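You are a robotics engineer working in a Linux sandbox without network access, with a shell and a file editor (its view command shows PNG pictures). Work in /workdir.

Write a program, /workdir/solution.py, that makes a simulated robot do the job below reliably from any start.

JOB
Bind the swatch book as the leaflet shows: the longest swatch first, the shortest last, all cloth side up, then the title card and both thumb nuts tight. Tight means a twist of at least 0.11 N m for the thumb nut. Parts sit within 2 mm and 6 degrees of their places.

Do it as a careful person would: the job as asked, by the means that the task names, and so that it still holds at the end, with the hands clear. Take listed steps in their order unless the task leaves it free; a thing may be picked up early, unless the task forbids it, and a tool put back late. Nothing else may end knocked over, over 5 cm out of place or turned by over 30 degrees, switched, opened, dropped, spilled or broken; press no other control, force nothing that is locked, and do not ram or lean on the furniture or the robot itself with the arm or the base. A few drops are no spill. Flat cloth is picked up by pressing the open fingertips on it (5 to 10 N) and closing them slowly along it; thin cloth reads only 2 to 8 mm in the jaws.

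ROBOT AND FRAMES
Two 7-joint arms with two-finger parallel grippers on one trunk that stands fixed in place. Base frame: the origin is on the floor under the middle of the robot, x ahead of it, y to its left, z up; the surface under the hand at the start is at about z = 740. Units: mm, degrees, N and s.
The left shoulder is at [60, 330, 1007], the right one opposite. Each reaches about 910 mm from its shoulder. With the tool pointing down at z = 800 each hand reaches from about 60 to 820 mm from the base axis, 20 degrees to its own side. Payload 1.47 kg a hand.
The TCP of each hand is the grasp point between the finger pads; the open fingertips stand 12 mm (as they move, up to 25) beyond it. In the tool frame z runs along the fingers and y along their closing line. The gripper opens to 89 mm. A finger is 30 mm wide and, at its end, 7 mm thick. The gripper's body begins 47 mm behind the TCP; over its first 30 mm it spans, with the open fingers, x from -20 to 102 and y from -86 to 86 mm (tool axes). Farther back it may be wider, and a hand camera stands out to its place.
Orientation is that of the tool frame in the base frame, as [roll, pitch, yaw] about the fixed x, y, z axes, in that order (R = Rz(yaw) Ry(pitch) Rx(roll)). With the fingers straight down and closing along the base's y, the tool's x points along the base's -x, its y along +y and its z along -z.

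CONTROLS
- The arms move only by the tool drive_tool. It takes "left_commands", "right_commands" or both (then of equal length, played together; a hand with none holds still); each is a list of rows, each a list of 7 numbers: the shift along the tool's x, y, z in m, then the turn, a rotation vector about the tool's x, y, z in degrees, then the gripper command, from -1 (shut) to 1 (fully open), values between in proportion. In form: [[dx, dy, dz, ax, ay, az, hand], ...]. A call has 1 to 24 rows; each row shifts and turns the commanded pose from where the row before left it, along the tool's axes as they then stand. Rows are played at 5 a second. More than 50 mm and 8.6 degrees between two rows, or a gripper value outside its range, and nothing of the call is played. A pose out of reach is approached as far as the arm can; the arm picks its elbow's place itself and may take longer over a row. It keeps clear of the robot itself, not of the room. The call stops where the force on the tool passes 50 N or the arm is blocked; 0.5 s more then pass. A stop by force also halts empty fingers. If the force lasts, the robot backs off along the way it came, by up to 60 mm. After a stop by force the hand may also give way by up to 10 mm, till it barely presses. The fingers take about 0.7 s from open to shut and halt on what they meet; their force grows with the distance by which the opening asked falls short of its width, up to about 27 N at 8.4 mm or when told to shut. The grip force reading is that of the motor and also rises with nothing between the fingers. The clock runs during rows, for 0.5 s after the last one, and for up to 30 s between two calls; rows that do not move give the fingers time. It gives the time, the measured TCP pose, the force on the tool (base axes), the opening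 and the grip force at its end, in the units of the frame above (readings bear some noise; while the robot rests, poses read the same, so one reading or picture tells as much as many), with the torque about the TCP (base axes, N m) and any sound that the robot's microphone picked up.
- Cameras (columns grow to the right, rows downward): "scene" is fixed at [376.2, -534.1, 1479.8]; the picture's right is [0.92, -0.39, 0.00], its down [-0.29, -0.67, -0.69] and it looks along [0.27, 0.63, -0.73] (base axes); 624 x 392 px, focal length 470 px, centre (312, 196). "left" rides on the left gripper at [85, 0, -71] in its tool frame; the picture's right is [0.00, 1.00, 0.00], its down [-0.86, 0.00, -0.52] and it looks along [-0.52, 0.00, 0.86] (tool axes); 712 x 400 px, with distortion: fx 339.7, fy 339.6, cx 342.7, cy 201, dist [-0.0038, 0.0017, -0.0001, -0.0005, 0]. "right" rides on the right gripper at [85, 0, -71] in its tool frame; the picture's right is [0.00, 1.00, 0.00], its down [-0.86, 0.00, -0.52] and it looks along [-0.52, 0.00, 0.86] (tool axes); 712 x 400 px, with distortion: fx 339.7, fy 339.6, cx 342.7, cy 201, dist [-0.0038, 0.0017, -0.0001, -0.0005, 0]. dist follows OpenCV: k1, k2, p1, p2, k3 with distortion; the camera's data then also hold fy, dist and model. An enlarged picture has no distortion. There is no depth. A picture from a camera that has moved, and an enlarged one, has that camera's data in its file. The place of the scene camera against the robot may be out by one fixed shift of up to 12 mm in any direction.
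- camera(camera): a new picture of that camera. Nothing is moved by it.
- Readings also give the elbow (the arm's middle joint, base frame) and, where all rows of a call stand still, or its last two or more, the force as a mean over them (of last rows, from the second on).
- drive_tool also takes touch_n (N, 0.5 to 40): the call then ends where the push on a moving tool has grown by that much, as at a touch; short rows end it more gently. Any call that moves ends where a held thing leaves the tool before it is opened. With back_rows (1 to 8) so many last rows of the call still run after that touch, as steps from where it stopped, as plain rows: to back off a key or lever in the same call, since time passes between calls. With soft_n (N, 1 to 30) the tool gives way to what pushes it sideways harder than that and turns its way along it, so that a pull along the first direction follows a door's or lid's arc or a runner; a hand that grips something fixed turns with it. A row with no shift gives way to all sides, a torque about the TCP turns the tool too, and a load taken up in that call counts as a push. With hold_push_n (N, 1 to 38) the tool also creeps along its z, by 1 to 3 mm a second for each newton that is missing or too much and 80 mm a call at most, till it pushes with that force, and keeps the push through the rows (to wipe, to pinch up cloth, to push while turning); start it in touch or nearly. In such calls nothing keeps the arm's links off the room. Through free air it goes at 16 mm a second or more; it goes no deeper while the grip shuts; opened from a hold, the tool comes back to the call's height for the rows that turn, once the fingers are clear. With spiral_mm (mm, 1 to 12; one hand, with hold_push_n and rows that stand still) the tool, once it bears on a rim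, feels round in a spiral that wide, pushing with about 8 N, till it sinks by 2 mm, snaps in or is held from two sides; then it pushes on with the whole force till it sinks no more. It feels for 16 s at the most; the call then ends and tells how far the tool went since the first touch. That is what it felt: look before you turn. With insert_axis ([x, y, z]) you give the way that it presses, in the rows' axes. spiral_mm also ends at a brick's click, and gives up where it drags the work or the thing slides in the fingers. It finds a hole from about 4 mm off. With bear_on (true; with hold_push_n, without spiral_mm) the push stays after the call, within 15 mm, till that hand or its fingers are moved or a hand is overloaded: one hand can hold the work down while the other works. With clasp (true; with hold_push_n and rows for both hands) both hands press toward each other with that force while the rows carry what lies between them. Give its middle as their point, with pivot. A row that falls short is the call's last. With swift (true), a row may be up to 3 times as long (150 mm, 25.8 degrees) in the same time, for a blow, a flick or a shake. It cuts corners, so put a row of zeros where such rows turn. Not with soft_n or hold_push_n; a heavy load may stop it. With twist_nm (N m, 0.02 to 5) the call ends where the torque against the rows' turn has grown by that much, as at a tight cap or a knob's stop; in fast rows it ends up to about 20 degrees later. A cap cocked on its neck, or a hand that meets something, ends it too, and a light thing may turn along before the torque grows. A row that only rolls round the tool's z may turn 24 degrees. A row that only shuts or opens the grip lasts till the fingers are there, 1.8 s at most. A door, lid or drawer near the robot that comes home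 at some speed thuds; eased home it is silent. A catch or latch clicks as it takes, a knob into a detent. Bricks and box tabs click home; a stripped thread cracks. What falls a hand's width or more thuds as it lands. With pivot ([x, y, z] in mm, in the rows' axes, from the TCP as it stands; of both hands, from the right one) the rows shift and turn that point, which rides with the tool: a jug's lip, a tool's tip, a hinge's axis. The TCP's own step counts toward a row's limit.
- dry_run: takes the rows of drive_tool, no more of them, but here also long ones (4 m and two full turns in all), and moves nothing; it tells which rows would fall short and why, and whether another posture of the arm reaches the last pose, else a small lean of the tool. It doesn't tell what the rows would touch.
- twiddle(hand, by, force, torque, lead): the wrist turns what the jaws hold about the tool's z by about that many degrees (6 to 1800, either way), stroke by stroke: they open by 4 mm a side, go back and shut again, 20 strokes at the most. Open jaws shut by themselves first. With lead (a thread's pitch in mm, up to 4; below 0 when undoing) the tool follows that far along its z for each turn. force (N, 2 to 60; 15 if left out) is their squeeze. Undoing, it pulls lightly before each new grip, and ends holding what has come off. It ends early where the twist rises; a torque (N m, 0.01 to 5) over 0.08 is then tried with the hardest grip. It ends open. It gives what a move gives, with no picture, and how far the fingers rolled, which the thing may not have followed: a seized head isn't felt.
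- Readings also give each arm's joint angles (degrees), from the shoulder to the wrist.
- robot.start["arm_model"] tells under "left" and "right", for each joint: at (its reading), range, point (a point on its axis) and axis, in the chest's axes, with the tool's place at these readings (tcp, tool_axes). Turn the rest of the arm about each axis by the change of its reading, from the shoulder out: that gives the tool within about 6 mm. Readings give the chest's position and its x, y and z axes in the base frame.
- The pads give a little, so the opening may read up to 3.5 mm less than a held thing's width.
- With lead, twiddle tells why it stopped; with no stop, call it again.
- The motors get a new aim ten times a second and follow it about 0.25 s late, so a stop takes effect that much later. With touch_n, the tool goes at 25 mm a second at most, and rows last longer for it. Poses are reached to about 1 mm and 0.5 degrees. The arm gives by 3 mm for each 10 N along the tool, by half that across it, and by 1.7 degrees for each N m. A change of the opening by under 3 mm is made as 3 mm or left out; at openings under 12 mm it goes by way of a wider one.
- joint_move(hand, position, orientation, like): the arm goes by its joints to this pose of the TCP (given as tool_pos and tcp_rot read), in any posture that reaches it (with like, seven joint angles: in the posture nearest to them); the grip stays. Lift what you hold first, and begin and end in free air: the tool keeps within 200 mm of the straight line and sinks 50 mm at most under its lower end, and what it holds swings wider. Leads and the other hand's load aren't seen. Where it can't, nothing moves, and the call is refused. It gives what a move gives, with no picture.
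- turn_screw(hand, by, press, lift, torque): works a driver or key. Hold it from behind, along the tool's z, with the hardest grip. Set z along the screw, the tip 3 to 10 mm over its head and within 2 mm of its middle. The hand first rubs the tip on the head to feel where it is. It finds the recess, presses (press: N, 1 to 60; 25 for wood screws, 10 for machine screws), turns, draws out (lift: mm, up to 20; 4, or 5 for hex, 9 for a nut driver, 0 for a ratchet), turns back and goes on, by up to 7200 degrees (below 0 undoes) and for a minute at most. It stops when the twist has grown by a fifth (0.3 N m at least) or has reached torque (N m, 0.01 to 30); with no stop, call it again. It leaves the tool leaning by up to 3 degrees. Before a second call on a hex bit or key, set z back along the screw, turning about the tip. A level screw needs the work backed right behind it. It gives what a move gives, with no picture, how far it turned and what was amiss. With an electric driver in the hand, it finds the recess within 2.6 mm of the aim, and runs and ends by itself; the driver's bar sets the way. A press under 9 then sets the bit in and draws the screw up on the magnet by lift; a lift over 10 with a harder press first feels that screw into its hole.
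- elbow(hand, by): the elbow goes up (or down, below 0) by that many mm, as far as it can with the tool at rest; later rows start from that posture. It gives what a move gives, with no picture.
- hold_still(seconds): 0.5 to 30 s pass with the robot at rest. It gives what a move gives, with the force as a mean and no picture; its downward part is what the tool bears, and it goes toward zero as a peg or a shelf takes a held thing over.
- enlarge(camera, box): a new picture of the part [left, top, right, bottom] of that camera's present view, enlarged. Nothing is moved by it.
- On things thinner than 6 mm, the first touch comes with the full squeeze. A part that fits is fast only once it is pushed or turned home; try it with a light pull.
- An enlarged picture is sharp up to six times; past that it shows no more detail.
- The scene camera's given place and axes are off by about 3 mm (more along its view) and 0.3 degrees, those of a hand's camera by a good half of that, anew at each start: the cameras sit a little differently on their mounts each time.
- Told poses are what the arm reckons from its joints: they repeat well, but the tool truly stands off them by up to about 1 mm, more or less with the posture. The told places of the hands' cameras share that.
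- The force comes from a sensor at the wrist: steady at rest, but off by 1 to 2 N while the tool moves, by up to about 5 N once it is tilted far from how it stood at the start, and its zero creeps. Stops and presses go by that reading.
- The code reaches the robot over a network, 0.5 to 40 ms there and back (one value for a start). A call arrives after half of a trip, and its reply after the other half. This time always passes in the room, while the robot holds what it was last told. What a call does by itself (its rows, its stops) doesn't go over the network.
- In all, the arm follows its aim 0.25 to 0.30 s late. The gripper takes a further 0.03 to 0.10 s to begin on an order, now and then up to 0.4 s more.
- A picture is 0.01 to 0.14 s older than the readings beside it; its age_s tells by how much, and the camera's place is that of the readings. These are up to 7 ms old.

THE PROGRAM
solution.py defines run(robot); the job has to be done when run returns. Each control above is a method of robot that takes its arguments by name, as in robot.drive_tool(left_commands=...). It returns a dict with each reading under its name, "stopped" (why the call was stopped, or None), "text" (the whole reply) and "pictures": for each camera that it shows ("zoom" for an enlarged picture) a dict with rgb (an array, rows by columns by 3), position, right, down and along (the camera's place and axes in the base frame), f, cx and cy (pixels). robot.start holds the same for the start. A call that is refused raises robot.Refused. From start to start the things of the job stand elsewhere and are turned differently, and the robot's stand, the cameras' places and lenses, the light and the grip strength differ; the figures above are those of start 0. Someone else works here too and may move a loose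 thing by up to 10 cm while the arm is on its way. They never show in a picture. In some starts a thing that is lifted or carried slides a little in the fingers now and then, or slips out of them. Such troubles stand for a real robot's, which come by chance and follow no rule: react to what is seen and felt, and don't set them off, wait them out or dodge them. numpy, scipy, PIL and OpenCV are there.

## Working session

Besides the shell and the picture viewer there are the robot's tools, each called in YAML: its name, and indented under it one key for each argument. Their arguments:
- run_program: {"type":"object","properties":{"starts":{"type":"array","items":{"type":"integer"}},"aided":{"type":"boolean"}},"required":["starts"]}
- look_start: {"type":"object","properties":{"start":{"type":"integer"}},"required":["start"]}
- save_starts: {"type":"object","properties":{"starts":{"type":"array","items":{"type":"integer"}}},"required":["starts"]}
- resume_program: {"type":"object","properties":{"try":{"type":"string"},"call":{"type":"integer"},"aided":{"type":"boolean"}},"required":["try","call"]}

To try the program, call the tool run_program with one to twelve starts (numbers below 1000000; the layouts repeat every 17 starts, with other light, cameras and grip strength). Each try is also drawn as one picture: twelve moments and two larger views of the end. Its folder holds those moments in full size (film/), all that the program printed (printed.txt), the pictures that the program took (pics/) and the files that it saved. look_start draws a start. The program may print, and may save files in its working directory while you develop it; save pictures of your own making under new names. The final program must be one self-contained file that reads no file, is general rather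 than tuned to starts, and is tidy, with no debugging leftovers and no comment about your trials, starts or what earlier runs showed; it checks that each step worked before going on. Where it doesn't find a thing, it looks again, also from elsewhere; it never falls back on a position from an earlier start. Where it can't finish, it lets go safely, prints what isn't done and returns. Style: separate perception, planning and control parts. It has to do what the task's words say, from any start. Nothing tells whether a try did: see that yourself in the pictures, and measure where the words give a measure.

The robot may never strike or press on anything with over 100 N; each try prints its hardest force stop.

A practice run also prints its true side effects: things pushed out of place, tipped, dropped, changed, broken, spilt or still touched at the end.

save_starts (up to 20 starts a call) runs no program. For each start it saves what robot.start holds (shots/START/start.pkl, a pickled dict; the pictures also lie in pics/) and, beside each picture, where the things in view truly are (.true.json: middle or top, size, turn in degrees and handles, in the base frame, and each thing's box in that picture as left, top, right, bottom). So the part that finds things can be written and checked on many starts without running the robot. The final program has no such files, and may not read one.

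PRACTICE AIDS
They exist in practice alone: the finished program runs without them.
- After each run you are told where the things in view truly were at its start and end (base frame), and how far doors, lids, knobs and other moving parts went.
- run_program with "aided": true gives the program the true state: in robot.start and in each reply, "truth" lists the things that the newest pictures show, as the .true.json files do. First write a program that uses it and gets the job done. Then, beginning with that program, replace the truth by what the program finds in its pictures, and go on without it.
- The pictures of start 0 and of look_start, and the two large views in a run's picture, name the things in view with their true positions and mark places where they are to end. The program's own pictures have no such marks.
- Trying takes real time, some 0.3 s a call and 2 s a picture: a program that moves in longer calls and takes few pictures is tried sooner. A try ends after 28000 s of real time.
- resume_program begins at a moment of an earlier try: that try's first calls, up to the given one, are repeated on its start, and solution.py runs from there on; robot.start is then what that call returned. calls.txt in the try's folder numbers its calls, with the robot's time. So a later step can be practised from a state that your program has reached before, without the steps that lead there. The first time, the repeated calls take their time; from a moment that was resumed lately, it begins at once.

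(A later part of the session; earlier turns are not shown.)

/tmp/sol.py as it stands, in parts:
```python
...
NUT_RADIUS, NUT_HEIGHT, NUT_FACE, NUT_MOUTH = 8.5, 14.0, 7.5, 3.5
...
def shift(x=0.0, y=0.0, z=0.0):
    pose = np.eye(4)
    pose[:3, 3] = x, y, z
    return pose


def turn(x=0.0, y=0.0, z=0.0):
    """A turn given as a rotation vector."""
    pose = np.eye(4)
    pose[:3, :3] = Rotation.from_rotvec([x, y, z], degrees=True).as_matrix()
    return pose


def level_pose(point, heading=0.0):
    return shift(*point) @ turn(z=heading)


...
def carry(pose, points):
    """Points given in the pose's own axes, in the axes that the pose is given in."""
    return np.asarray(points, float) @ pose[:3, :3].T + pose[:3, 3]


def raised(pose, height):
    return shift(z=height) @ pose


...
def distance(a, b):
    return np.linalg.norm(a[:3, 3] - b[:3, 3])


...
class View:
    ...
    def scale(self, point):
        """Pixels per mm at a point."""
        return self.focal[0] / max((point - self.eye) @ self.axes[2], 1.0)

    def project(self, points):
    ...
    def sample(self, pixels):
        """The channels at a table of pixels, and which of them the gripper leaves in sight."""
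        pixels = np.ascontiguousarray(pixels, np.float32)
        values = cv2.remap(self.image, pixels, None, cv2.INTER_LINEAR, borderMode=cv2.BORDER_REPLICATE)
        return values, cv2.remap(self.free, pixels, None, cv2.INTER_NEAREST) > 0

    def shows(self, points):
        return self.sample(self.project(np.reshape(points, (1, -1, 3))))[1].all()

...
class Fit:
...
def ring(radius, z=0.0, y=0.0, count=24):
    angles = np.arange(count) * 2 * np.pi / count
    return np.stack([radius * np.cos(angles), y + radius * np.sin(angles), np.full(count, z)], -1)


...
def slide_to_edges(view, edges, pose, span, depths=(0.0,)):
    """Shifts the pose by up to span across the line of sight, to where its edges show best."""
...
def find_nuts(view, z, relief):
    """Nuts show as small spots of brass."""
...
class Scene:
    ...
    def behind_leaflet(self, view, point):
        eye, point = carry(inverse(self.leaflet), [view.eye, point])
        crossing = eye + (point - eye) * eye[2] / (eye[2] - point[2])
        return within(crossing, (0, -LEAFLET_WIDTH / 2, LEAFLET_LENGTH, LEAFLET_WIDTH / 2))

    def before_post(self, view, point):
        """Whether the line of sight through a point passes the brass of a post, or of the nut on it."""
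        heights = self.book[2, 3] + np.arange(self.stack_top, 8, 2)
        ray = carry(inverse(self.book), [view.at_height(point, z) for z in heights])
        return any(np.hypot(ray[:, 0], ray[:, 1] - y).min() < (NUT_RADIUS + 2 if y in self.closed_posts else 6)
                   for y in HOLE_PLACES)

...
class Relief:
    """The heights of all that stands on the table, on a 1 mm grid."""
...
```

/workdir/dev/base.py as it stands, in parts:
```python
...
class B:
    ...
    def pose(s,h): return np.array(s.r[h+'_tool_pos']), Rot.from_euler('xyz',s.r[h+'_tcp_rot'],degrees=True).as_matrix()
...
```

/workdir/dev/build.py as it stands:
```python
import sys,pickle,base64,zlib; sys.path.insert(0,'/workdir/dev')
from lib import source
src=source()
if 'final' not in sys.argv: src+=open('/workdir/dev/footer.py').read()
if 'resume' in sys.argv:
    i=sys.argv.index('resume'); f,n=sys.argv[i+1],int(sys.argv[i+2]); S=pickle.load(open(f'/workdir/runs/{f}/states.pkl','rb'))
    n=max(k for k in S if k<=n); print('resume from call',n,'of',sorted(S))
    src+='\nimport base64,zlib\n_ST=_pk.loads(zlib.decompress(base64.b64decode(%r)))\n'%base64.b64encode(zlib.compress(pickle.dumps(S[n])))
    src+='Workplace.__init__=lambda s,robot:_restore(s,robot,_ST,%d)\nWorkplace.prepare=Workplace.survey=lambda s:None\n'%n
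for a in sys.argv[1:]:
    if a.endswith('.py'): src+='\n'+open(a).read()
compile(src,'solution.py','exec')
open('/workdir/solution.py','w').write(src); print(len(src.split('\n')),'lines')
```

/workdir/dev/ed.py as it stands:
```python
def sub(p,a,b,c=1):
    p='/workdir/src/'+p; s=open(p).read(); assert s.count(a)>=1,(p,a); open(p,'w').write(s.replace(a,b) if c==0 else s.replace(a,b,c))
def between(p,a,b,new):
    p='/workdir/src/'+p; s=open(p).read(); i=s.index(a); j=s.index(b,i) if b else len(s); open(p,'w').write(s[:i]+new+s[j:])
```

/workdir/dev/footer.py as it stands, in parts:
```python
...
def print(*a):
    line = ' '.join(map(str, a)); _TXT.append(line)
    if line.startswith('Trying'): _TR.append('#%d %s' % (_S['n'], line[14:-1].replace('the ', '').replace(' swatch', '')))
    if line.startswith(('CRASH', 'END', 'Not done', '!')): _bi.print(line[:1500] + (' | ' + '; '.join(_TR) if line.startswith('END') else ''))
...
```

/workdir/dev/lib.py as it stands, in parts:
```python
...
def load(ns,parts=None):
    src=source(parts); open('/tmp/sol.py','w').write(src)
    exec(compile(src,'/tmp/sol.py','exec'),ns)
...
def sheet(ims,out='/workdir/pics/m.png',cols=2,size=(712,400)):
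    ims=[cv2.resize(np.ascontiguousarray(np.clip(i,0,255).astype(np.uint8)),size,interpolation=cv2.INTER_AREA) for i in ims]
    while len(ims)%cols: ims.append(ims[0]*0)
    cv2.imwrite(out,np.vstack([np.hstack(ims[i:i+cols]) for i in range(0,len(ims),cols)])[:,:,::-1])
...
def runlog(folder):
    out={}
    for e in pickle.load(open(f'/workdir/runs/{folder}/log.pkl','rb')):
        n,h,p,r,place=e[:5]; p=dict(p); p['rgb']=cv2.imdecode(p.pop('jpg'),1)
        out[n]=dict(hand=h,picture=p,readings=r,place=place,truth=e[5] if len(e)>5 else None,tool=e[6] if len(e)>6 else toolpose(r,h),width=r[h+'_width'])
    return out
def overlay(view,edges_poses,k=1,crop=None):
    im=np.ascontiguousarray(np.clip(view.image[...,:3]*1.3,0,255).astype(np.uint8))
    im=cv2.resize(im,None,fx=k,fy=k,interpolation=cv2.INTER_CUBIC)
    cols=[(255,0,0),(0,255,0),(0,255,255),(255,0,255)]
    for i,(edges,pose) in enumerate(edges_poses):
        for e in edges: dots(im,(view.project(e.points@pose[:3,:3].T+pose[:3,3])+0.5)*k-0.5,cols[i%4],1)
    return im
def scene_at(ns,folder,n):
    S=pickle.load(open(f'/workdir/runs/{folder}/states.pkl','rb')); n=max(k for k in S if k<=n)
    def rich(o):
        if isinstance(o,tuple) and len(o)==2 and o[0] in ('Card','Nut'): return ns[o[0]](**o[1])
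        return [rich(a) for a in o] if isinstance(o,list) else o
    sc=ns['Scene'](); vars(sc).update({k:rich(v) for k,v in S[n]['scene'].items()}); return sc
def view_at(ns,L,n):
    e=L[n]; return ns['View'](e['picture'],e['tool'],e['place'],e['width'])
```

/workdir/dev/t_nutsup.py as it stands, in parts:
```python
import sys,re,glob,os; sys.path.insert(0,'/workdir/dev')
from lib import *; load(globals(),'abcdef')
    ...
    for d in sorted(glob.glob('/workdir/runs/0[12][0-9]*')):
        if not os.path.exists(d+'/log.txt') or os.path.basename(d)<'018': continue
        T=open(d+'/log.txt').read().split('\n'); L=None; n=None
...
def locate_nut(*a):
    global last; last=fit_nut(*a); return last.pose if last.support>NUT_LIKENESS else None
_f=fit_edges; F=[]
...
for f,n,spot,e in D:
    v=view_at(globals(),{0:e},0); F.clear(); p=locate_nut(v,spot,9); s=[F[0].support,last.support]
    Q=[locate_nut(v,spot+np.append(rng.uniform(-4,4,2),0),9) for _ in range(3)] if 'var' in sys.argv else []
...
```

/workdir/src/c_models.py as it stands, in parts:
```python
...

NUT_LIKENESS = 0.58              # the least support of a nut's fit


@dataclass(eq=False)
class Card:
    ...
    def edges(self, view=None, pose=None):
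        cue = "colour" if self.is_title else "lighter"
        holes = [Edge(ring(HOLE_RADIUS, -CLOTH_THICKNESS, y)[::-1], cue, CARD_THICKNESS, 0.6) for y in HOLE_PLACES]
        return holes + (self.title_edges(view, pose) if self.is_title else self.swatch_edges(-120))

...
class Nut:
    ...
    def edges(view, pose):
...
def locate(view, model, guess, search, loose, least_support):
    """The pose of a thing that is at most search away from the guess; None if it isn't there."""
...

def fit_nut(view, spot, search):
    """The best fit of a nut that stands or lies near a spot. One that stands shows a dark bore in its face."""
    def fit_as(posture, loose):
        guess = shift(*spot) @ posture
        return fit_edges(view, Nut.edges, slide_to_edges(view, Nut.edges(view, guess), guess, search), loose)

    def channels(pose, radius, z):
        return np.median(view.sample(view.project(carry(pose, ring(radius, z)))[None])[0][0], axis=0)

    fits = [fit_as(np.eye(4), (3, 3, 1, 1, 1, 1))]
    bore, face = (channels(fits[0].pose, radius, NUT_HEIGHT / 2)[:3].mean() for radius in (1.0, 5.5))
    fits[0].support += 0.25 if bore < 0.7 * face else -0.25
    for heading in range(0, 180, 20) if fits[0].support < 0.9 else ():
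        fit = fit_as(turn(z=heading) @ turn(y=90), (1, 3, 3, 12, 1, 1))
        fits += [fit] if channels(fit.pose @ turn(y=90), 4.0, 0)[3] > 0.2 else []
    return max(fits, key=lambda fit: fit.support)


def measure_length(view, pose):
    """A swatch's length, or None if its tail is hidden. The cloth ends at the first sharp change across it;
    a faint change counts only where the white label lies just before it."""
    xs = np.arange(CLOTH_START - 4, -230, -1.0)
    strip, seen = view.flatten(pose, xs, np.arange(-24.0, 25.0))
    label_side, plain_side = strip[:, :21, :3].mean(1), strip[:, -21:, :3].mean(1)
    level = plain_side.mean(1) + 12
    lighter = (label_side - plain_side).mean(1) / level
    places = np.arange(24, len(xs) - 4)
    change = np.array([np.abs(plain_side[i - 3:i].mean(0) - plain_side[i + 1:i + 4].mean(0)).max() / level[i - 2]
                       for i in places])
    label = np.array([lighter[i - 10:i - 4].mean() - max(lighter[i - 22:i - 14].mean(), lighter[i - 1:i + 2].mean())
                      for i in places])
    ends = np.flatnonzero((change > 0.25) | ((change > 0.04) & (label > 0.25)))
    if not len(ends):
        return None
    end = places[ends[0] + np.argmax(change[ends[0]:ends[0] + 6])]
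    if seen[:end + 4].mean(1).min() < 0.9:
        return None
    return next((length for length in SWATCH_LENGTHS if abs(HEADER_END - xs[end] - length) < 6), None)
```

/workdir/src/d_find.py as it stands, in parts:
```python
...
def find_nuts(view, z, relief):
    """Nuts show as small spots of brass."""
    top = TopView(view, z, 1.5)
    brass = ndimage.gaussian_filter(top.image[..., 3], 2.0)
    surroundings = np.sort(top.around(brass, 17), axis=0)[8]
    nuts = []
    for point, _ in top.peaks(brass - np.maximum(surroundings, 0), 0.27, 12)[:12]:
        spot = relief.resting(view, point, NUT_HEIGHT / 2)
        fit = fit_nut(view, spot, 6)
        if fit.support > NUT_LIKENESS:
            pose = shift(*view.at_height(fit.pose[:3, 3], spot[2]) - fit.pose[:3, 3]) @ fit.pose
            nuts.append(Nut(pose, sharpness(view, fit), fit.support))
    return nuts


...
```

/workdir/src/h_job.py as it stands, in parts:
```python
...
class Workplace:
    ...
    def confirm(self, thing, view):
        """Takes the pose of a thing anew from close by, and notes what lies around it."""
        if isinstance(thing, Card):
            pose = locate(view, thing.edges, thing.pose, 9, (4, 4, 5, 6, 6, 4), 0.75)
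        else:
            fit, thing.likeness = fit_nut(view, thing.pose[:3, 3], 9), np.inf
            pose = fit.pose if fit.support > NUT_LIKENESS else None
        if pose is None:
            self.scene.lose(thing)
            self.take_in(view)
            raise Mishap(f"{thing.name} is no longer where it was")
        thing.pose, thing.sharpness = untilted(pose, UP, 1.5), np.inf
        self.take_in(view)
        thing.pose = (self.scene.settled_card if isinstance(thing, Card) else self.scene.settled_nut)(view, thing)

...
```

View /workdir/pics/m.png

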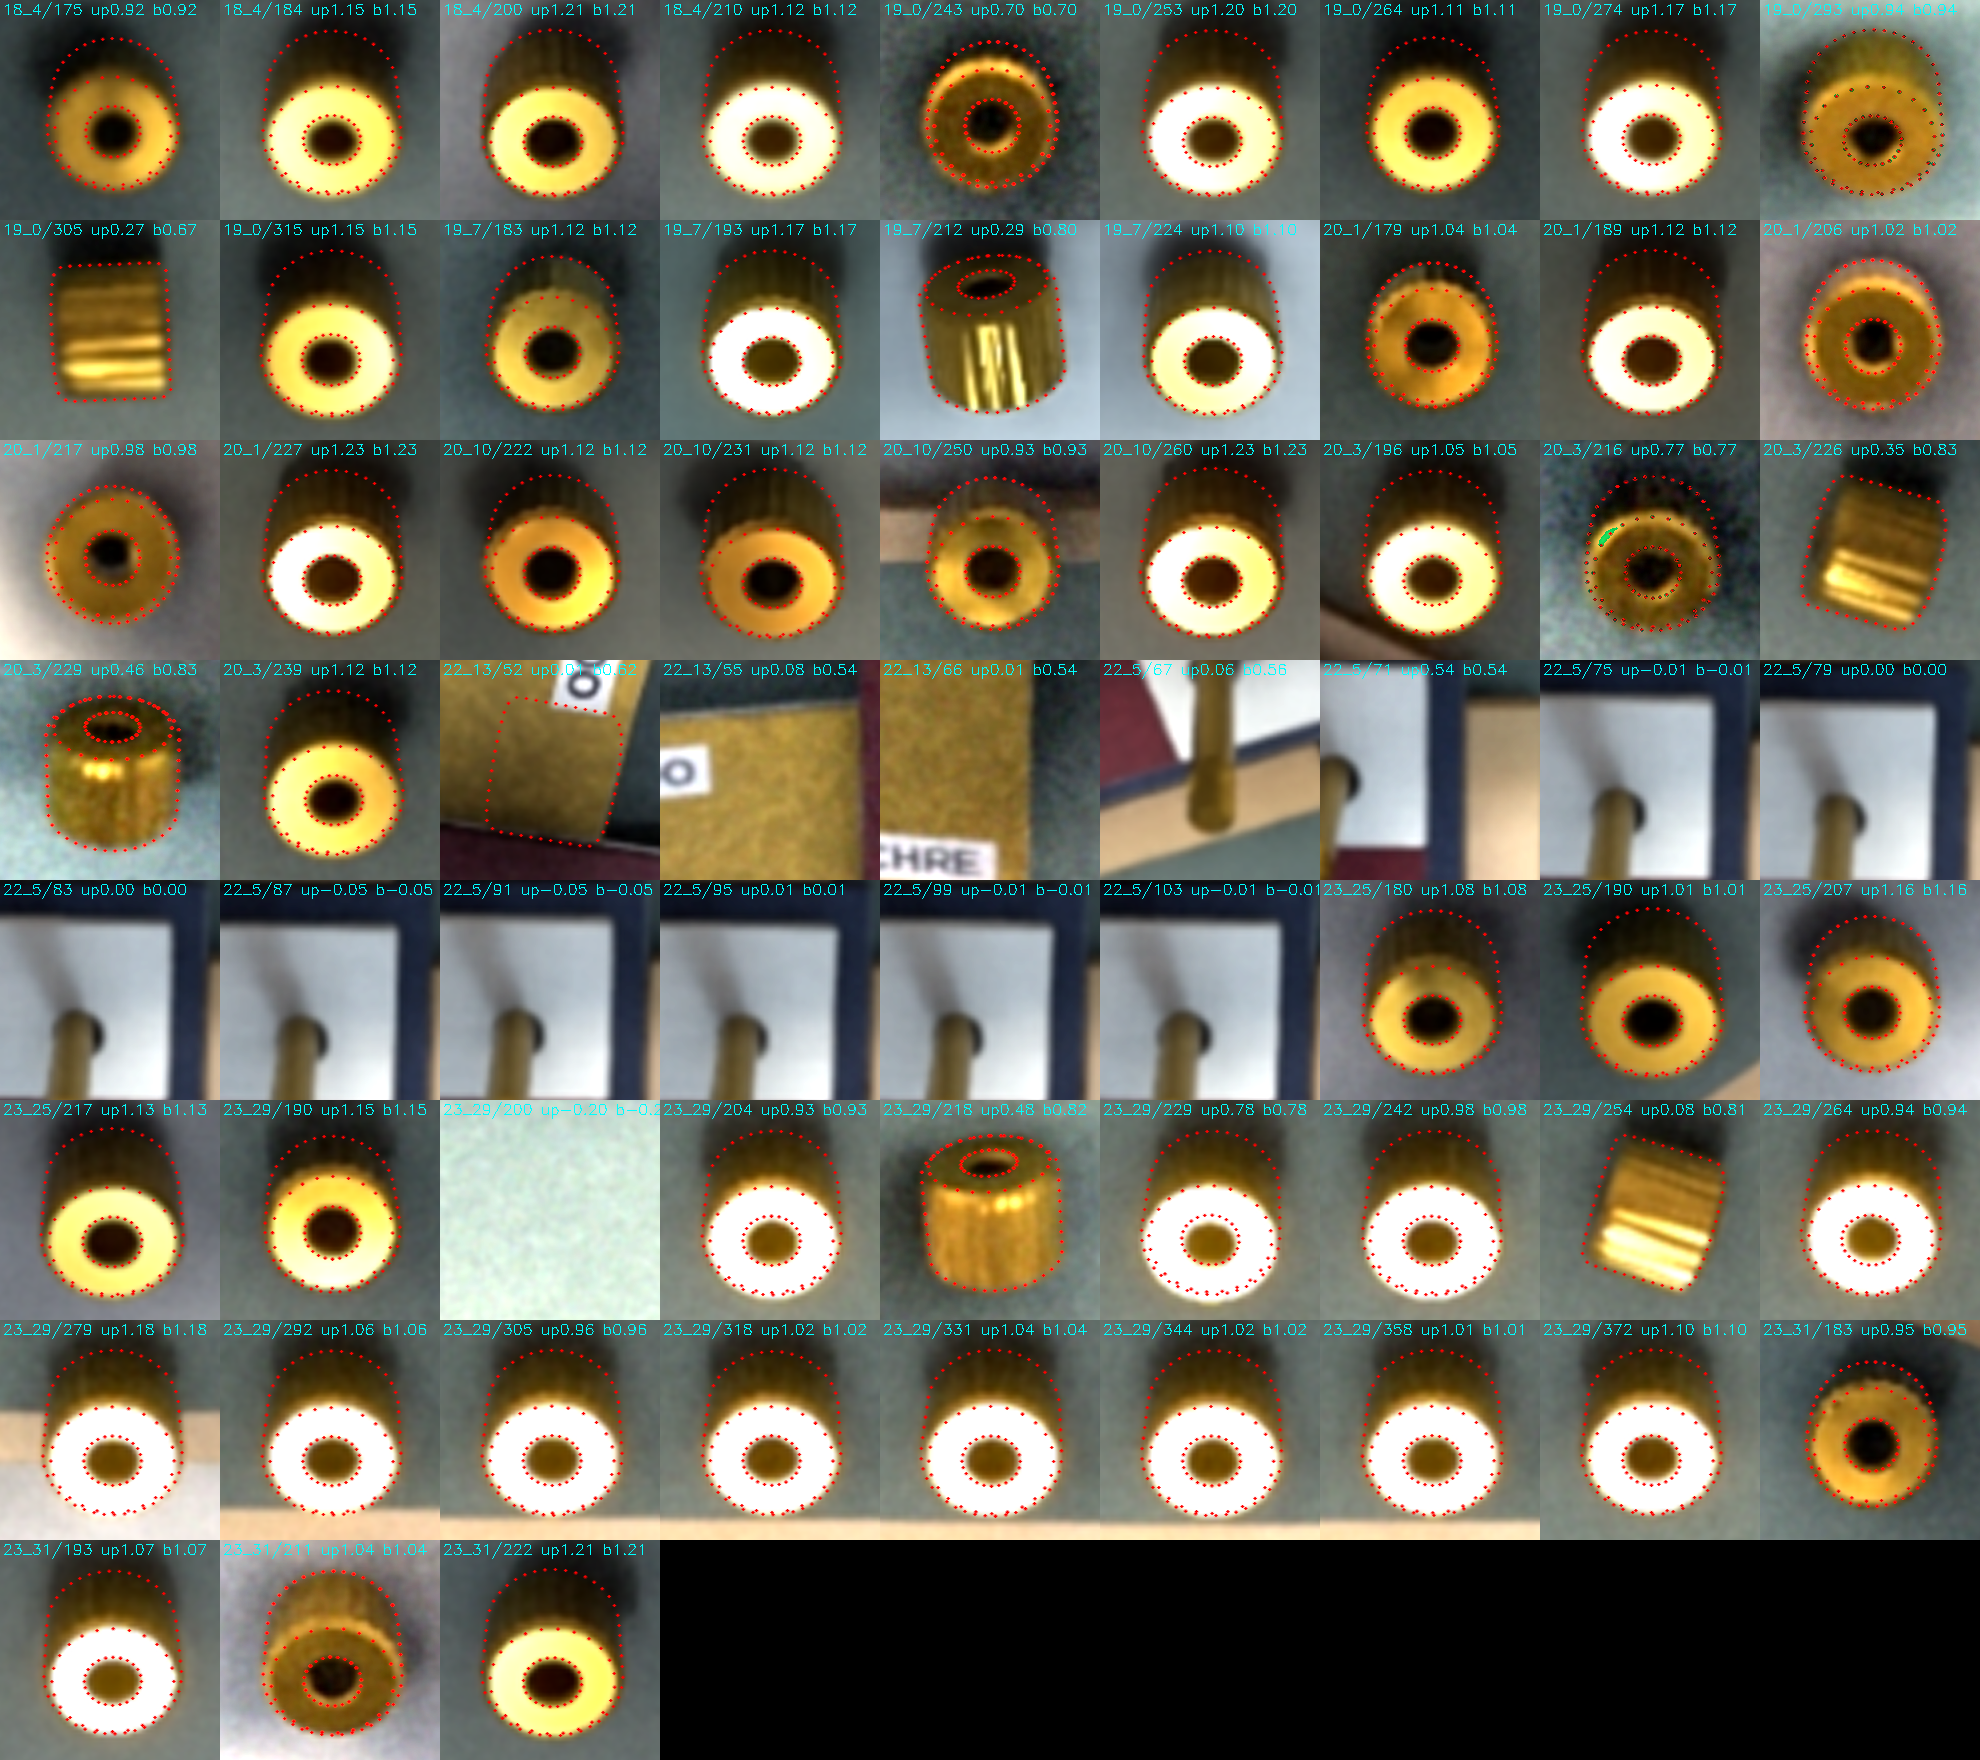

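```bash
cd /workdir && cat > /tmp/t2.py <<'E'
import sys,re,glob,os; sys.path.insert(0,'/workdir/dev')
from lib import *; load(globals(),'abcdef')
NUT_LIKENESS=0.5
def feats(v,x):
    k=v.scale(x.pose[:3,3]); px=v.project(x.pose[:3,3])+np.vstack([ring(r)[:,:2] for r in (2,4,5.5)])*k
    a=v.sample(px[None])[0][0]; lum=a[:,:3].mean(1); q=np.percentile(lum,[15,85]); return q[1]/q[0], np.median(a[:,3]), np.percentile(a[:,3],10)
out=[]; ims=[]
for f in '021_start13 021_start2 021_start5 021_start6 022_start13 022_start2 022_start5 022_start6 019_start0 019_start7 020_start3 020_start10 023_start29'.split():
    L=runlog(f)
    for n,e in L.items():
        if 'dist' not in e['picture'] or n<10: continue
        try: sc=scene_at(globals(),f,max(n,30))
        except Exception as ex: continue
        v=view_at(globals(),L,n)
        for x in find_nuts(v,756.,Relief(sc,sc.nuts,with_posts=False)):
            if sc.behind_leaflet(v,x.pose[:3,3]) or sc.before_post(v,x.pose[:3,3]) or (x.upright and x.likeness>0.85): continue
            k=v.scale(x.pose[:3,3]); c=v.project(x.pose[:3,3]); M=np.array([[k/4,0,c[0]-60*k/4],[0,k/4,c[1]-60*k/4]])
            im=cv2.warpAffine(np.ascontiguousarray(v.image[...,:3]),M,(120,120),flags=cv2.WARP_INVERSE_MAP|cv2.INTER_CUBIC); im=np.clip(im*1.4,0,255).astype(np.uint8)
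            F=feats(v,x); cv2.putText(im,'%s%.2f c%.2f'%('U' if x.upright else 'L',x.likeness,F[0]),(1,11),0,0.42,(0,255,255),1); cv2.putText(im,'b%.2f %.2f'%F[1:],(1,116),0,0.42,(0,255,255),1); ims.append((F[0],im))
ims.sort(key=lambda a:a[0]); print(len(ims)); sheet([i for _,i in ims],cols=15,size=(120,120))
E
time python /tmp/t2.py
```

```text
120
real	1m32.729s
user	1m25.661s
sys	0m0.893s
```

View /workdir/pics/m.png

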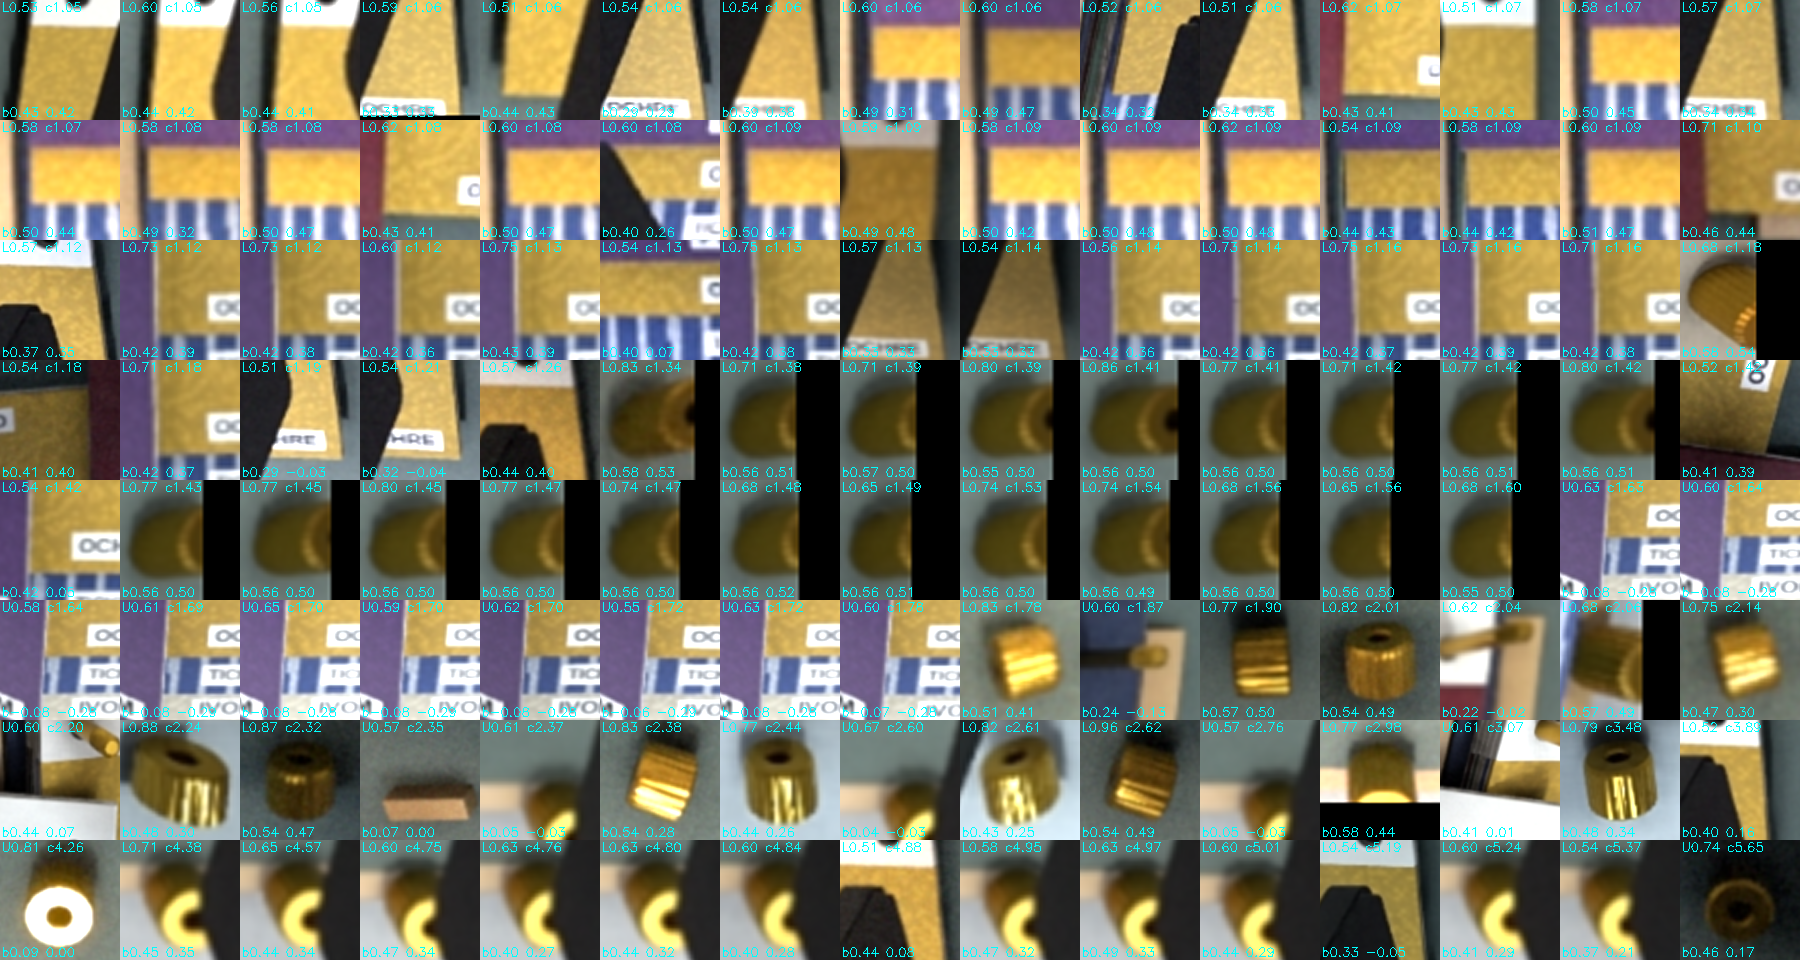

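```bash
cd /workdir && python - <<'E'
import sys; sys.path.insert(0,'dev')
from ed import *
between('c_models.py','def fit_nut(view','def measure_length','''def fit_nut(view, spot, search):
    """The fit of a nut near a spot; None if there is none. One that stands shows a dark bore in its face,
    which makes it the more certain; one that lies shines unevenly, unlike yellow cloth."""
    def fit_as(posture, loose):
        guess = shift(*spot) @ posture
        return fit_edges(view, Nut.edges, slide_to_edges(view, Nut.edges(view, guess), guess, search), loose)

    def light_and_brass(pose, radii):
        values = view.sample(view.project(carry(pose, [ring(radius) for radius in radii])))[0]
        return values[..., :3].mean(-1), values[..., 3]

    def shines(pose):
        light, brass = light_and_brass(level_pose(pose[:3, 3]), (2, 4, 5.5))
        return np.percentile(light, 85) > 1.45 * np.percentile(light, 15) and np.percentile(brass, 20) > 0.2

    standing = fit_as(np.eye(4), (3, 3, 1, 1, 1, 1))
    bore, face = np.median(light_and_brass(raised(standing.pose, NUT_HEIGHT / 2), (1, 5.5))[0], axis=1)
    if standing.support > 0.44 and bore < 0.7 * face:
        return Fit(standing.pose, standing.support + 0.25)
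    fits = [fit_as(turn(z=heading) @ turn(y=90), (1, 3, 3, 12, 1, 1)) for heading in range(0, 180, 20)]
    return max((fit for fit in fits if fit.support > 0.6 and shines(fit.pose)), key=lambda fit: fit.support, default=None)


''')
sub('c_models.py','''NUT_LIKENESS = 0.58              # the least support of a nut's fit


''','')
sub('d_find.py','''        fit = fit_nut(view, spot, 6)
        if fit.support > NUT_LIKENESS:
''','''        fit = fit_nut(view, spot, 6)
        if fit and view.shows(carry(fit.pose, ring(NUT_RADIUS))):
''')
sub('h_job.py','pose = fit.pose if fit.support > NUT_LIKENESS else None','pose = fit and fit.pose')
E
sed -i 's/return last.pose if last.support>NUT_LIKENESS else None/return last and last.pose/; s/last.support\]/last.support if last else 0]/' dev/t_nutsup.py; python dev/t_nutsup.py var; python dev/t_findnut.py 021_start13 021_start2 021_start5 021_start6 022_start13 022_start2 022_start5 022_start6
cat > dev/t_nutclose.py <<'E'
# close-ups of held and seated nuts: present model against what the run logged
import sys,re,glob,os; sys.path.insert(0,'/workdir/dev')
from lib import *; load(globals(),'abcdef')
def P(s):
    a,b=s.split('|'); T=shift(*np.array(a.split(),float)); T[:3,:3]=Rotation.from_euler('xyz',np.array(b.split(),float),degrees=True).as_matrix(); return T
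_f=fit_edges; F=[]
def fit_edges(*a,**k):
    r=_f(*a,**k); F.append(r); return r
ims=[]
for d in sorted(glob.glob('/workdir/runs/0[123][0-9]*')):
    f=os.path.basename(d)
    if not os.path.exists(d+'/log.txt') or f<(sys.argv[1] if len(sys.argv)>1 else '019'): continue
    T=open(d+'/log.txt').read().split('\n'); L=None
    for i,line in enumerate(T):
        m=re.match(r'\s+#(\d+) enlarge',line)
        if m: n=int(m[1])
        m=re.match(r'\s+= locate <(.*?)> (\d+) (\[2, 0.30, 2.*?\]|\[0.05.*?\]) ([\d.]+) -> (None|<(.*?)>)',line)
        if m:
            L=L or runlog(f); v=view_at(globals(),L,n); F.clear(); p=locate(v,Nut.edges,P(m[1]),int(m[2]),eval(m[3]),float(m[4]))
            s=max(x.support for x in F if p is None or x.pose is p); old=P(m[6]) if m[6] else None
            t='%s/%d %.2f was%s'%(f[1:3]+'_'+f[9:],n,s,T[i+1].split()[-1])
            if p is None or old is None or distance(p,old)>0.5 or s<0.6: print(t,'held' if m[2]=='5' else 'seat',None if p is None or old is None else (p-old)[:3,3])
            q=P(m[1]) if p is None else p; im=overlay(v,[(Nut.edges(v,q),q)],1); im=cv2.copyMakeBorder(im,150,150,150,150,0); c=v.project(q[:3,3]).astype(int)+150; r=int(13*v.scale(q[:3,3]))
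            im=cv2.resize(im[c[1]-r:c[1]+r,c[0]-r:c[0]+r],(180,180),interpolation=cv2.INTER_AREA); cv2.putText(im,t,(2,12),0,0.42,(0,255,255),1); ims.append(im)
print(len(ims)); sheet(ims[:100],cols=11,size=(180,180))
E
python dev/t_nutclose.py
```

```text
19_0/305 up0.52 b0.67 [0.0, 0.9, 1.0]
22_13/52 up0.26 b0.00 [None, None, None]
22_13/55 up0.33 b0.00 [None, None, None]
22_13/66 up0.26 b0.00 [None, None, None]
22_5/67 up0.31 b0.00 [None, None, None]
22_5/71 up0.29 b0.00 [None, None, None]
22_5/75 up0.24 b0.00 [None, None, None]
22_5/79 up0.25 b0.00 [None, None, None]
22_5/83 up0.25 b0.00 [None, None, None]
22_5/87 up0.20 b0.00 [None, None, None]
22_5/91 up0.20 b0.00 [None, None, None]
22_5/95 up0.26 b0.00 [None, None, None]
22_5/99 up0.24 b0.00 [None, None, None]
22_5/103 up0.24 b0.00 [None, None, None]
23_29/200 up0.05 b0.00 [None, None, None]
66
real up 18 [0.9  0.93 1.   1.06 1.13 1.19 1.2 ] 18
real lying 0  0
phantom up 0  0
phantom lying 0  0
err [1.21 2.33 2.53]
19_0/330 0.78 was0.74 seat [0.3  0.02 0.42]
23_29/209 0.59 was0.50 held [0.1  0.   0.11]
23_29/234 0.68 was0.56 held [-0.4  -0.01 -0.48]
23_29/277 0.95 was0.96 seat [ 0.3  -0.01  0.42]
23_29/284 0.57 was0.48 held [ 0.01 -0.    0.02]
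23_29/310 0.54 was0.48 held [ 0.78 -0.09  0.92]
23_29/323 0.57 was0.48 held [ 0.01 -0.    0.  ]
23_29/336 0.50 was0.44 held [ 0.13 -0.    0.16]
23_29/363 0.54 was0.46 held [ 0.1  -0.07  0.11]
57
```

```bash
cd /workdir && python dev/build.py
```

```text
2039 lines
```

run_program:
  starts: [43,32,33,46,47,19,22,23]

```text
start 43: the program ran to its end; ended at 657 s after 267 calls; force stops 0; side effects: none; picture: runs/024_start43/film.png
truly, at the start (base frame, mm): red swatch middle [684.0, 32.0, 758.0], turned -88.0 degrees; green swatch middle [692.0, 525.0, 758.0], turned -91.0 degrees; cream swatch middle [690.0, 344.0, 758.0], turned -90.0 degrees; blue swatch middle [678.0, -147.0, 758.0], turned -88.0 degrees; yellow swatch middle [676.0, 125.0, 758.0], turned -91.0 degrees; purple swatch middle [674.0, 614.0, 758.0], turned -90.0 degrees; teal swatch middle [672.0, -57.0, 758.0], turned -88.0 degrees; orange swatch middle [625.0, 435.0, 758.0], turned -91.0 degrees; pink swatch middle [763.0, 434.0, 758.0], turned -89.0 degrees; title card middle [812.0, 124.0, 758.0], turned -90.0 degrees; thumb nut middle [579.0, -283.0, 747.0], turned 169.0 degrees; thumb nut middle [810.0, -140.0, 756.0], turned -93.0 degrees; book back middle [678.0, 234.0, 770.0], turned -90.0 degrees
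truly, at the end (base frame, mm): red swatch middle [679.0, 235.0, 754.0], turned -90.0 degrees; green swatch middle [687.0, 234.0, 757.0], turned -90.0 degrees; cream swatch middle [695.0, 235.0, 760.0], turned -91.0 degrees; blue swatch middle [702.0, 234.0, 763.0], turned -89.0 degrees; yellow swatch middle [711.0, 235.0, 766.0], turned -90.0 degrees; purple swatch middle [719.0, 234.0, 769.0], turned -90.0 degrees; teal swatch middle [727.0, 235.0, 772.0], turned -90.0 degrees; orange swatch middle [735.0, 235.0, 775.0], turned -91.0 degrees; pink swatch middle [742.0, 235.0, 778.0], turned -90.0 degrees; title card middle [751.0, 235.0, 781.0], turned -90.0 degrees; thumb nut middle [764.0, 252.0, 790.0], turned -160.0 degrees; thumb nut middle [764.0, 216.0, 790.0], turned -119.0 degrees
END 267 calls | #186 title card doesn't lie on stack

start 32: the program ran to its end; ended at 623 s after 241 calls; force stops 0; side effects: none; picture: runs/024_start32/film.png
truly, at the start (base frame, mm): red swatch middle [634.0, -18.0, 758.0], turned -88.0 degrees; green swatch middle [642.0, 476.0, 758.0], turned -91.0 degrees; cream swatch middle [640.0, 294.0, 758.0], turned -89.0 degrees; blue swatch middle [628.0, -197.0, 758.0], turned -88.0 degrees; yellow swatch middle [626.0, 75.0, 758.0], turned -91.0 degrees; purple swatch middle [624.0, 564.0, 758.0], turned -89.0 degrees; teal swatch middle [622.0, -107.0, 758.0], turned -88.0 degrees; orange swatch middle [575.0, 385.0, 758.0], turned -91.0 degrees; pink swatch middle [713.0, 384.0, 758.0], turned -89.0 degrees; title card middle [762.0, 74.0, 758.0], turned -90.0 degrees; thumb nut middle [853.0, -101.0, 747.0], turned -136.0 degrees; thumb nut middle [717.0, -284.0, 747.0], turned 172.0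 degrees; book back middle [628.0, 184.0, 770.0], turned -90.0 degrees; swatch work board middle [659.0, 184.0, 748.0], turned -90.0 degrees
truly, at the end (base frame, mm): red swatch middle [629.0, 185.0, 754.0], turned -90.0 degrees; green swatch middle [636.0, 185.0, 757.0], turned -90.0 degrees; pink swatch middle [693.0, 185.0, 778.0], turned -90.0 degrees; title card middle [701.0, 185.0, 781.0], turned -89.0 degrees; thumb nut middle [714.0, 167.0, 790.0], turned 143.0 degrees; thumb nut middle [713.0, 203.0, 790.0], turned -159.0 degrees
END 241 calls |

start 33: the program ran to its end; ended at 606 s after 255 calls; force stops 0; side effects: none; picture: runs/024_start33/film.png
truly, at the start (base frame, mm): red swatch middle [584.0, -18.0, 758.0], turned -88.0 degrees; green swatch middle [592.0, 476.0, 758.0], turned -91.0 degrees; cream swatch middle [590.0, 294.0, 758.0], turned -89.0 degrees; blue swatch middle [578.0, -197.0, 758.0], turned -88.0 degrees; yellow swatch middle [576.0, 75.0, 758.0], turned -91.0 degrees; purple swatch middle [574.0, 564.0, 758.0], turned -89.0 degrees; teal swatch middle [572.0, -107.0, 758.0], turned -88.0 degrees; orange swatch middle [525.0, 385.0, 758.0], turned -91.0 degrees; pink swatch middle [663.0, 384.0, 758.0], turned -89.0 degrees; title card middle [712.0, 74.0, 758.0], turned -90.0 degrees; thumb nut middle [457.0, 40.0, 756.0], turned 32.0 degrees; thumb nut middle [666.0, -225.0, 756.0], turned -102.0 degrees; book back middle [578.0, 184.0, 770.0], turned -90.0 degrees; swatch work board middle [609.0, 184.0, 748.0], turned -90.0 degrees
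truly, at the end (base frame, mm): red swatch middle [580.0, 185.0, 754.0], turned -90.0 degrees; green swatch middle [587.0, 186.0, 757.0], turned -91.0 degrees; cream swatch middle [595.0, 185.0, 760.0], turned -90.0 degrees; blue swatch middle [602.0, 185.0, 763.0], turned -90.0 degrees; yellow swatch middle [611.0, 185.0, 766.0], turned -90.0 degrees; purple swatch middle [619.0, 184.0, 769.0], turned -89.0 degrees; teal swatch middle [627.0, 185.0, 772.0], turned -90.0 degrees; orange swatch middle [635.0, 185.0, 775.0], turned -90.0 degrees; pink swatch middle [643.0, 185.0, 778.0], turned -91.0 degrees; title card middle [652.0, 185.0, 781.0], turned -90.0 degrees; thumb nut middle [664.0, 167.0, 790.0], turned 23.0 degrees; thumb nut middle [664.0, 203.0, 790.0], turned -74.0 degrees
END 255 calls | #28 left hand lost its load; #44 198 mm slipped out of jaws

start 46: the program ran to its end; ended at 599 s after 233 calls; force stops 0; side effects: none; picture: runs/024_start46/film.png
truly, at the start (base frame, mm): red swatch middle [584.0, -68.0, 758.0], turned -88.0 degrees; green swatch middle [592.0, 426.0, 758.0], turned -91.0 degrees; cream swatch middle [590.0, 244.0, 758.0], turned -89.0 degrees; blue swatch middle [578.0, -247.0, 758.0], turned -88.0 degrees; yellow swatch middle [576.0, 25.0, 758.0], turned -91.0 degrees; purple swatch middle [574.0, 514.0, 758.0], turned -89.0 degrees; teal swatch middle [572.0, -157.0, 758.0], turned -88.0 degrees; orange swatch middle [525.0, 335.0, 758.0], turned -91.0 degrees; pink swatch middle [663.0, 334.0, 758.0], turned -89.0 degrees; title card middle [712.0, 24.0, 758.0], turned -90.0 degrees; thumb nut middle [458.0, -178.0, 756.0], turned -173.0 degrees; thumb nut middle [725.0, -140.0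, 756.0], turned -91.0 degrees; book back middle [578.0, 134.0, 770.0], turned -90.0 degrees; swatch work board middle [609.0, 134.0, 748.0], turned -90.0 degrees
truly, at the end (base frame, mm): red swatch middle [579.0, 136.0, 754.0], turned -91.0 degrees; green swatch middle [586.0, 134.0, 757.0], turned -90.0 degrees; cream swatch middle [595.0, 134.0, 760.0], turned -90.0 degrees; blue swatch middle [603.0, 133.0, 763.0], turned -90.0 degrees; yellow swatch middle [611.0, 134.0, 766.0], turned -90.0 degrees; purple swatch middle [618.0, 134.0, 769.0], turned -90.0 degrees; teal swatch middle [626.0, 134.0, 772.0], turned -90.0 degrees; orange swatch middle [635.0, 133.0, 775.0], turned -89.0 degrees; pink swatch middle [642.0, 134.0, 778.0], turned -90.0 degrees; title card middle [652.0, 134.0, 781.0], turned -90.0 degrees; thumb nut middle [664.0, 152.0, 790.0], turned -175.0 degrees; thumb nut middle [664.0, 116.0, 790.0], turned -120.0 degrees
END 233 calls |

start 47: the program ran to its end; ended at 640 s after 249 calls; force stops 0; side effects: none; picture: runs/024_start47/film.png
truly, at the start (base frame, mm): red swatch middle [584.0, -18.0, 758.0], turned -88.0 degrees; green swatch middle [592.0, 476.0, 758.0], turned -91.0 degrees; cream swatch middle [590.0, 294.0, 758.0], turned -89.0 degrees; blue swatch middle [578.0, -197.0, 758.0], turned -88.0 degrees; yellow swatch middle [576.0, 75.0, 758.0], turned -91.0 degrees; purple swatch middle [574.0, 564.0, 758.0], turned -89.0 degrees; teal swatch middle [572.0, -107.0, 758.0], turned -88.0 degrees; orange swatch middle [525.0, 385.0, 758.0], turned -91.0 degrees; pink swatch middle [663.0, 384.0, 758.0], turned -89.0 degrees; title card middle [712.0, 74.0, 758.0], turned -90.0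 degrees; thumb nut middle [584.0, -323.0, 747.0], turned -37.0 degrees; thumb nut middle [851.0, -104.0, 747.0], turned 167.0 degrees; book back middle [578.0, 184.0, 770.0], turned -90.0 degrees; swatch work board middle [609.0, 184.0, 748.0], turned -90.0 degrees
truly, at the end (base frame, mm): red swatch middle [578.0, 184.0, 754.0], turned -90.0 degrees; green swatch middle [587.0, 184.0, 757.0], turned -90.0 degrees; cream swatch middle [595.0, 184.0, 760.0], turned -90.0 degrees; blue swatch middle [603.0, 183.0, 763.0], turned -89.0 degrees; yellow swatch middle [611.0, 184.0, 766.0], turned -90.0 degrees; purple swatch middle [619.0, 184.0, 769.0], turned -90.0 degrees; teal swatch middle [627.0, 184.0, 772.0], turned -90.0 degrees; orange swatch middle [635.0, 184.0, 775.0], turned -90.0 degrees; pink swatch middle [643.0, 184.0, 778.0], turned -89.0 degrees; title card middle [651.0, 185.0, 781.0], turned -90.0 degrees; thumb nut middle [663.0, 202.0, 790.0], turned 6.0 degrees; thumb nut middle [663.0, 166.0, 790.0], turned 59.0 degrees
END 249 calls |

start 19: the program ran to its end; ended at 657 s after 265 calls; force stops 0; side effects: none; picture: runs/024_start19/film.png
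truly, at the start (base frame, mm): red swatch middle [584.0, -68.0, 758.0], turned -88.0 degrees; green swatch middle [592.0, 426.0, 758.0], turned -91.0 degrees; cream swatch middle [590.0, 244.0, 758.0], turned -89.0 degrees; blue swatch middle [578.0, -247.0, 758.0], turned -88.0 degrees; yellow swatch middle [576.0, 25.0, 758.0], turned -91.0 degrees; purple swatch middle [574.0, 514.0, 758.0], turned -89.0 degrees; teal swatch middle [572.0, -157.0, 758.0], turned -88.0 degrees; orange swatch middle [525.0, 335.0, 758.0], turned -91.0 degrees; pink swatch middle [663.0, 334.0, 758.0], turned -89.0 degrees; title card middle [712.0, 24.0, 758.0], turned -90.0 degrees; thumb nut middle [669.0, -289.0, 756.0], turned -101.0 degrees; thumb nut middle [587.0, -295.0, 756.0], turned -107.0 degrees; book back middle [578.0, 134.0, 770.0], turned -90.0 degrees; swatch work board middle [609.0, 134.0, 748.0], turned -90.0 degrees
truly, at the end (base frame, mm): red swatch middle [579.0, 134.0, 754.0], turned -91.0 degrees; green swatch middle [586.0, 135.0, 757.0], turned -91.0 degrees; cream swatch middle [594.0, 134.0, 760.0], turned -90.0 degrees; blue swatch middle [602.0, 134.0, 763.0], turned -91.0 degrees; yellow swatch middle [610.0, 133.0, 766.0], turned -90.0 degrees; purple swatch middle [618.0, 134.0, 769.0], turned -91.0 degrees; teal swatch middle [626.0, 134.0, 772.0], turned -90.0 degrees; orange swatch middle [634.0, 133.0, 775.0], turned -90.0 degrees; pink swatch middle [642.0, 133.0, 778.0], turned -89.0 degrees; title card middle [651.0, 133.0, 781.0], turned -89.0 degrees; thumb nut middle [664.0, 116.0, 790.0], turned -120.0 degrees; thumb nut middle [664.0, 152.0, 790.0], turned -75.0 degrees
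END 265 calls | #204 a thumb nut is no longer where it was; #208 a thumb nut is no longer where it was

start 22: the program ran to its end; ended at 583 s after 230 calls; force stops 0; side effects: none; picture: runs/024_start22/film.png
truly, at the start (base frame, mm): red swatch middle [584.0, 82.0, 758.0], turned -88.0 degrees; green swatch middle [592.0, 576.0, 758.0], turned -91.0 degrees; cream swatch middle [590.0, 394.0, 758.0], turned -89.0 degrees; blue swatch middle [578.0, -97.0, 758.0], turned -88.0 degrees; yellow swatch middle [576.0, 175.0, 758.0], turned -91.0 degrees; purple swatch middle [574.0, 664.0, 758.0], turned -89.0 degrees; teal swatch middle [572.0, -7.0, 758.0], turned -88.0 degrees; orange swatch middle [525.0, 485.0, 758.0], turned -91.0 degrees; pink swatch middle [663.0, 484.0, 758.0], turned -89.0 degrees; title card middle [712.0, 174.0, 758.0], turned -90.0 degrees; thumb nut middle [665.0, -17.0, 756.0], turned 27.0 degrees; thumb nut middle [450.0, 168.0, 756.0], turned -58.0 degrees; book back middle [578.0, 284.0, 770.0], turned -90.0 degrees; swatch work board middle [609.0, 284.0, 748.0], turned -90.0 degrees
truly, at the end (base frame, mm): red swatch middle [578.0, 284.0, 754.0], turned -90.0 degrees; green swatch middle [586.0, 284.0, 757.0], turned -90.0 degrees; cream swatch middle [594.0, 284.0, 760.0], turned -90.0 degrees; blue swatch middle [602.0, 284.0, 763.0], turned -89.0 degrees; yellow swatch middle [610.0, 284.0, 766.0], turned -90.0 degrees; purple swatch middle [618.0, 284.0, 769.0], turned -90.0 degrees; teal swatch middle [626.0, 285.0, 772.0], turned -90.0 degrees; orange swatch middle [634.0, 285.0, 775.0], turned -90.0 degrees; pink swatch middle [642.0, 284.0, 778.0], turned -91.0 degrees; title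 card middle [651.0, 284.0, 781.0], turned -90.0 degrees; thumb nut middle [664.0, 302.0, 790.0], turned 5.0 degrees; thumb nut middle [664.0, 266.0, 790.0], turned 17.0 degrees; book back middle [578.0, 284.0, 770.0], turned -90.0 degrees; swatch work board middle [609.0, 284.0, 748.0], turned -90.0 degrees
END 230 calls |

start 23: the program ran to its end; ended at 763 s after 320 calls; force stops 0; side effects: none; picture: runs/024_start23/film.png
truly, at the start (base frame, mm): red swatch middle [584.0, -118.0, 758.0], turned -88.0 degrees; green swatch middle [592.0, 376.0, 758.0], turned -91.0 degrees; cream swatch middle [590.0, 194.0, 758.0], turned -89.0 degrees; blue swatch middle [578.0, -297.0, 758.0], turned -88.0 degrees; yellow swatch middle [576.0, -25.0, 758.0], turned -91.0 degrees; purple swatch middle [574.0, 464.0, 758.0], turned -89.0 degrees; teal swatch middle [572.0, -207.0, 758.0], turned -88.0 degrees; orange swatch middle [525.0, 285.0, 758.0], turned -91.0 degrees; pink swatch middle [663.0, 284.0, 758.0], turned -89.0 degrees; title card middle [712.0, -26.0, 758.0], turned -90.0 degrees; thumb nut middle [664.0, -329.0, 756.0], turned 87.0 degrees; thumb nut middle [742.0, -263.0, 756.0], turned 58.0 degrees; book back middle [578.0, 84.0, 770.0], turned -90.0 degrees; swatch work board middle [609.0, 84.0, 748.0], turned -90.0 degrees
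truly, at the end (base frame, mm): red swatch middle [579.0, 84.0, 754.0], turned -90.0 degrees; green swatch middle [587.0, 84.0, 757.0], turned -90.0 degrees; cream swatch middle [595.0, 83.0, 760.0], turned -90.0 degrees; blue swatch middle [602.0, 84.0, 763.0], turned -90.0 degrees; yellow swatch middle [612.0, 84.0, 766.0], turned -90.0 degrees; purple swatch middle [620.0, 84.0, 769.0], turned -90.0 degrees; teal swatch middle [628.0, 84.0, 772.0], turned -90.0 degrees; orange swatch middle [635.0, 84.0, 775.0], turned -90.0 degrees; pink swatch middle [643.0, 84.0, 778.0], turned -90.0 degrees; title card middle [652.0, 84.0, 781.0], turned -90.0 degrees; thumb nut middle [664.0, 102.0, 790.0], turned 117.0 degrees; thumb nut middle [664.0, 66.0, 790.0], turned 16.0 degrees
END 320 calls | #32 left hand lost its load; #207 right hand lost its load; #231 left hand lost its load; #240 a thumb nut is no longer where it was; #254 a thumb nut is no longer where it was
```

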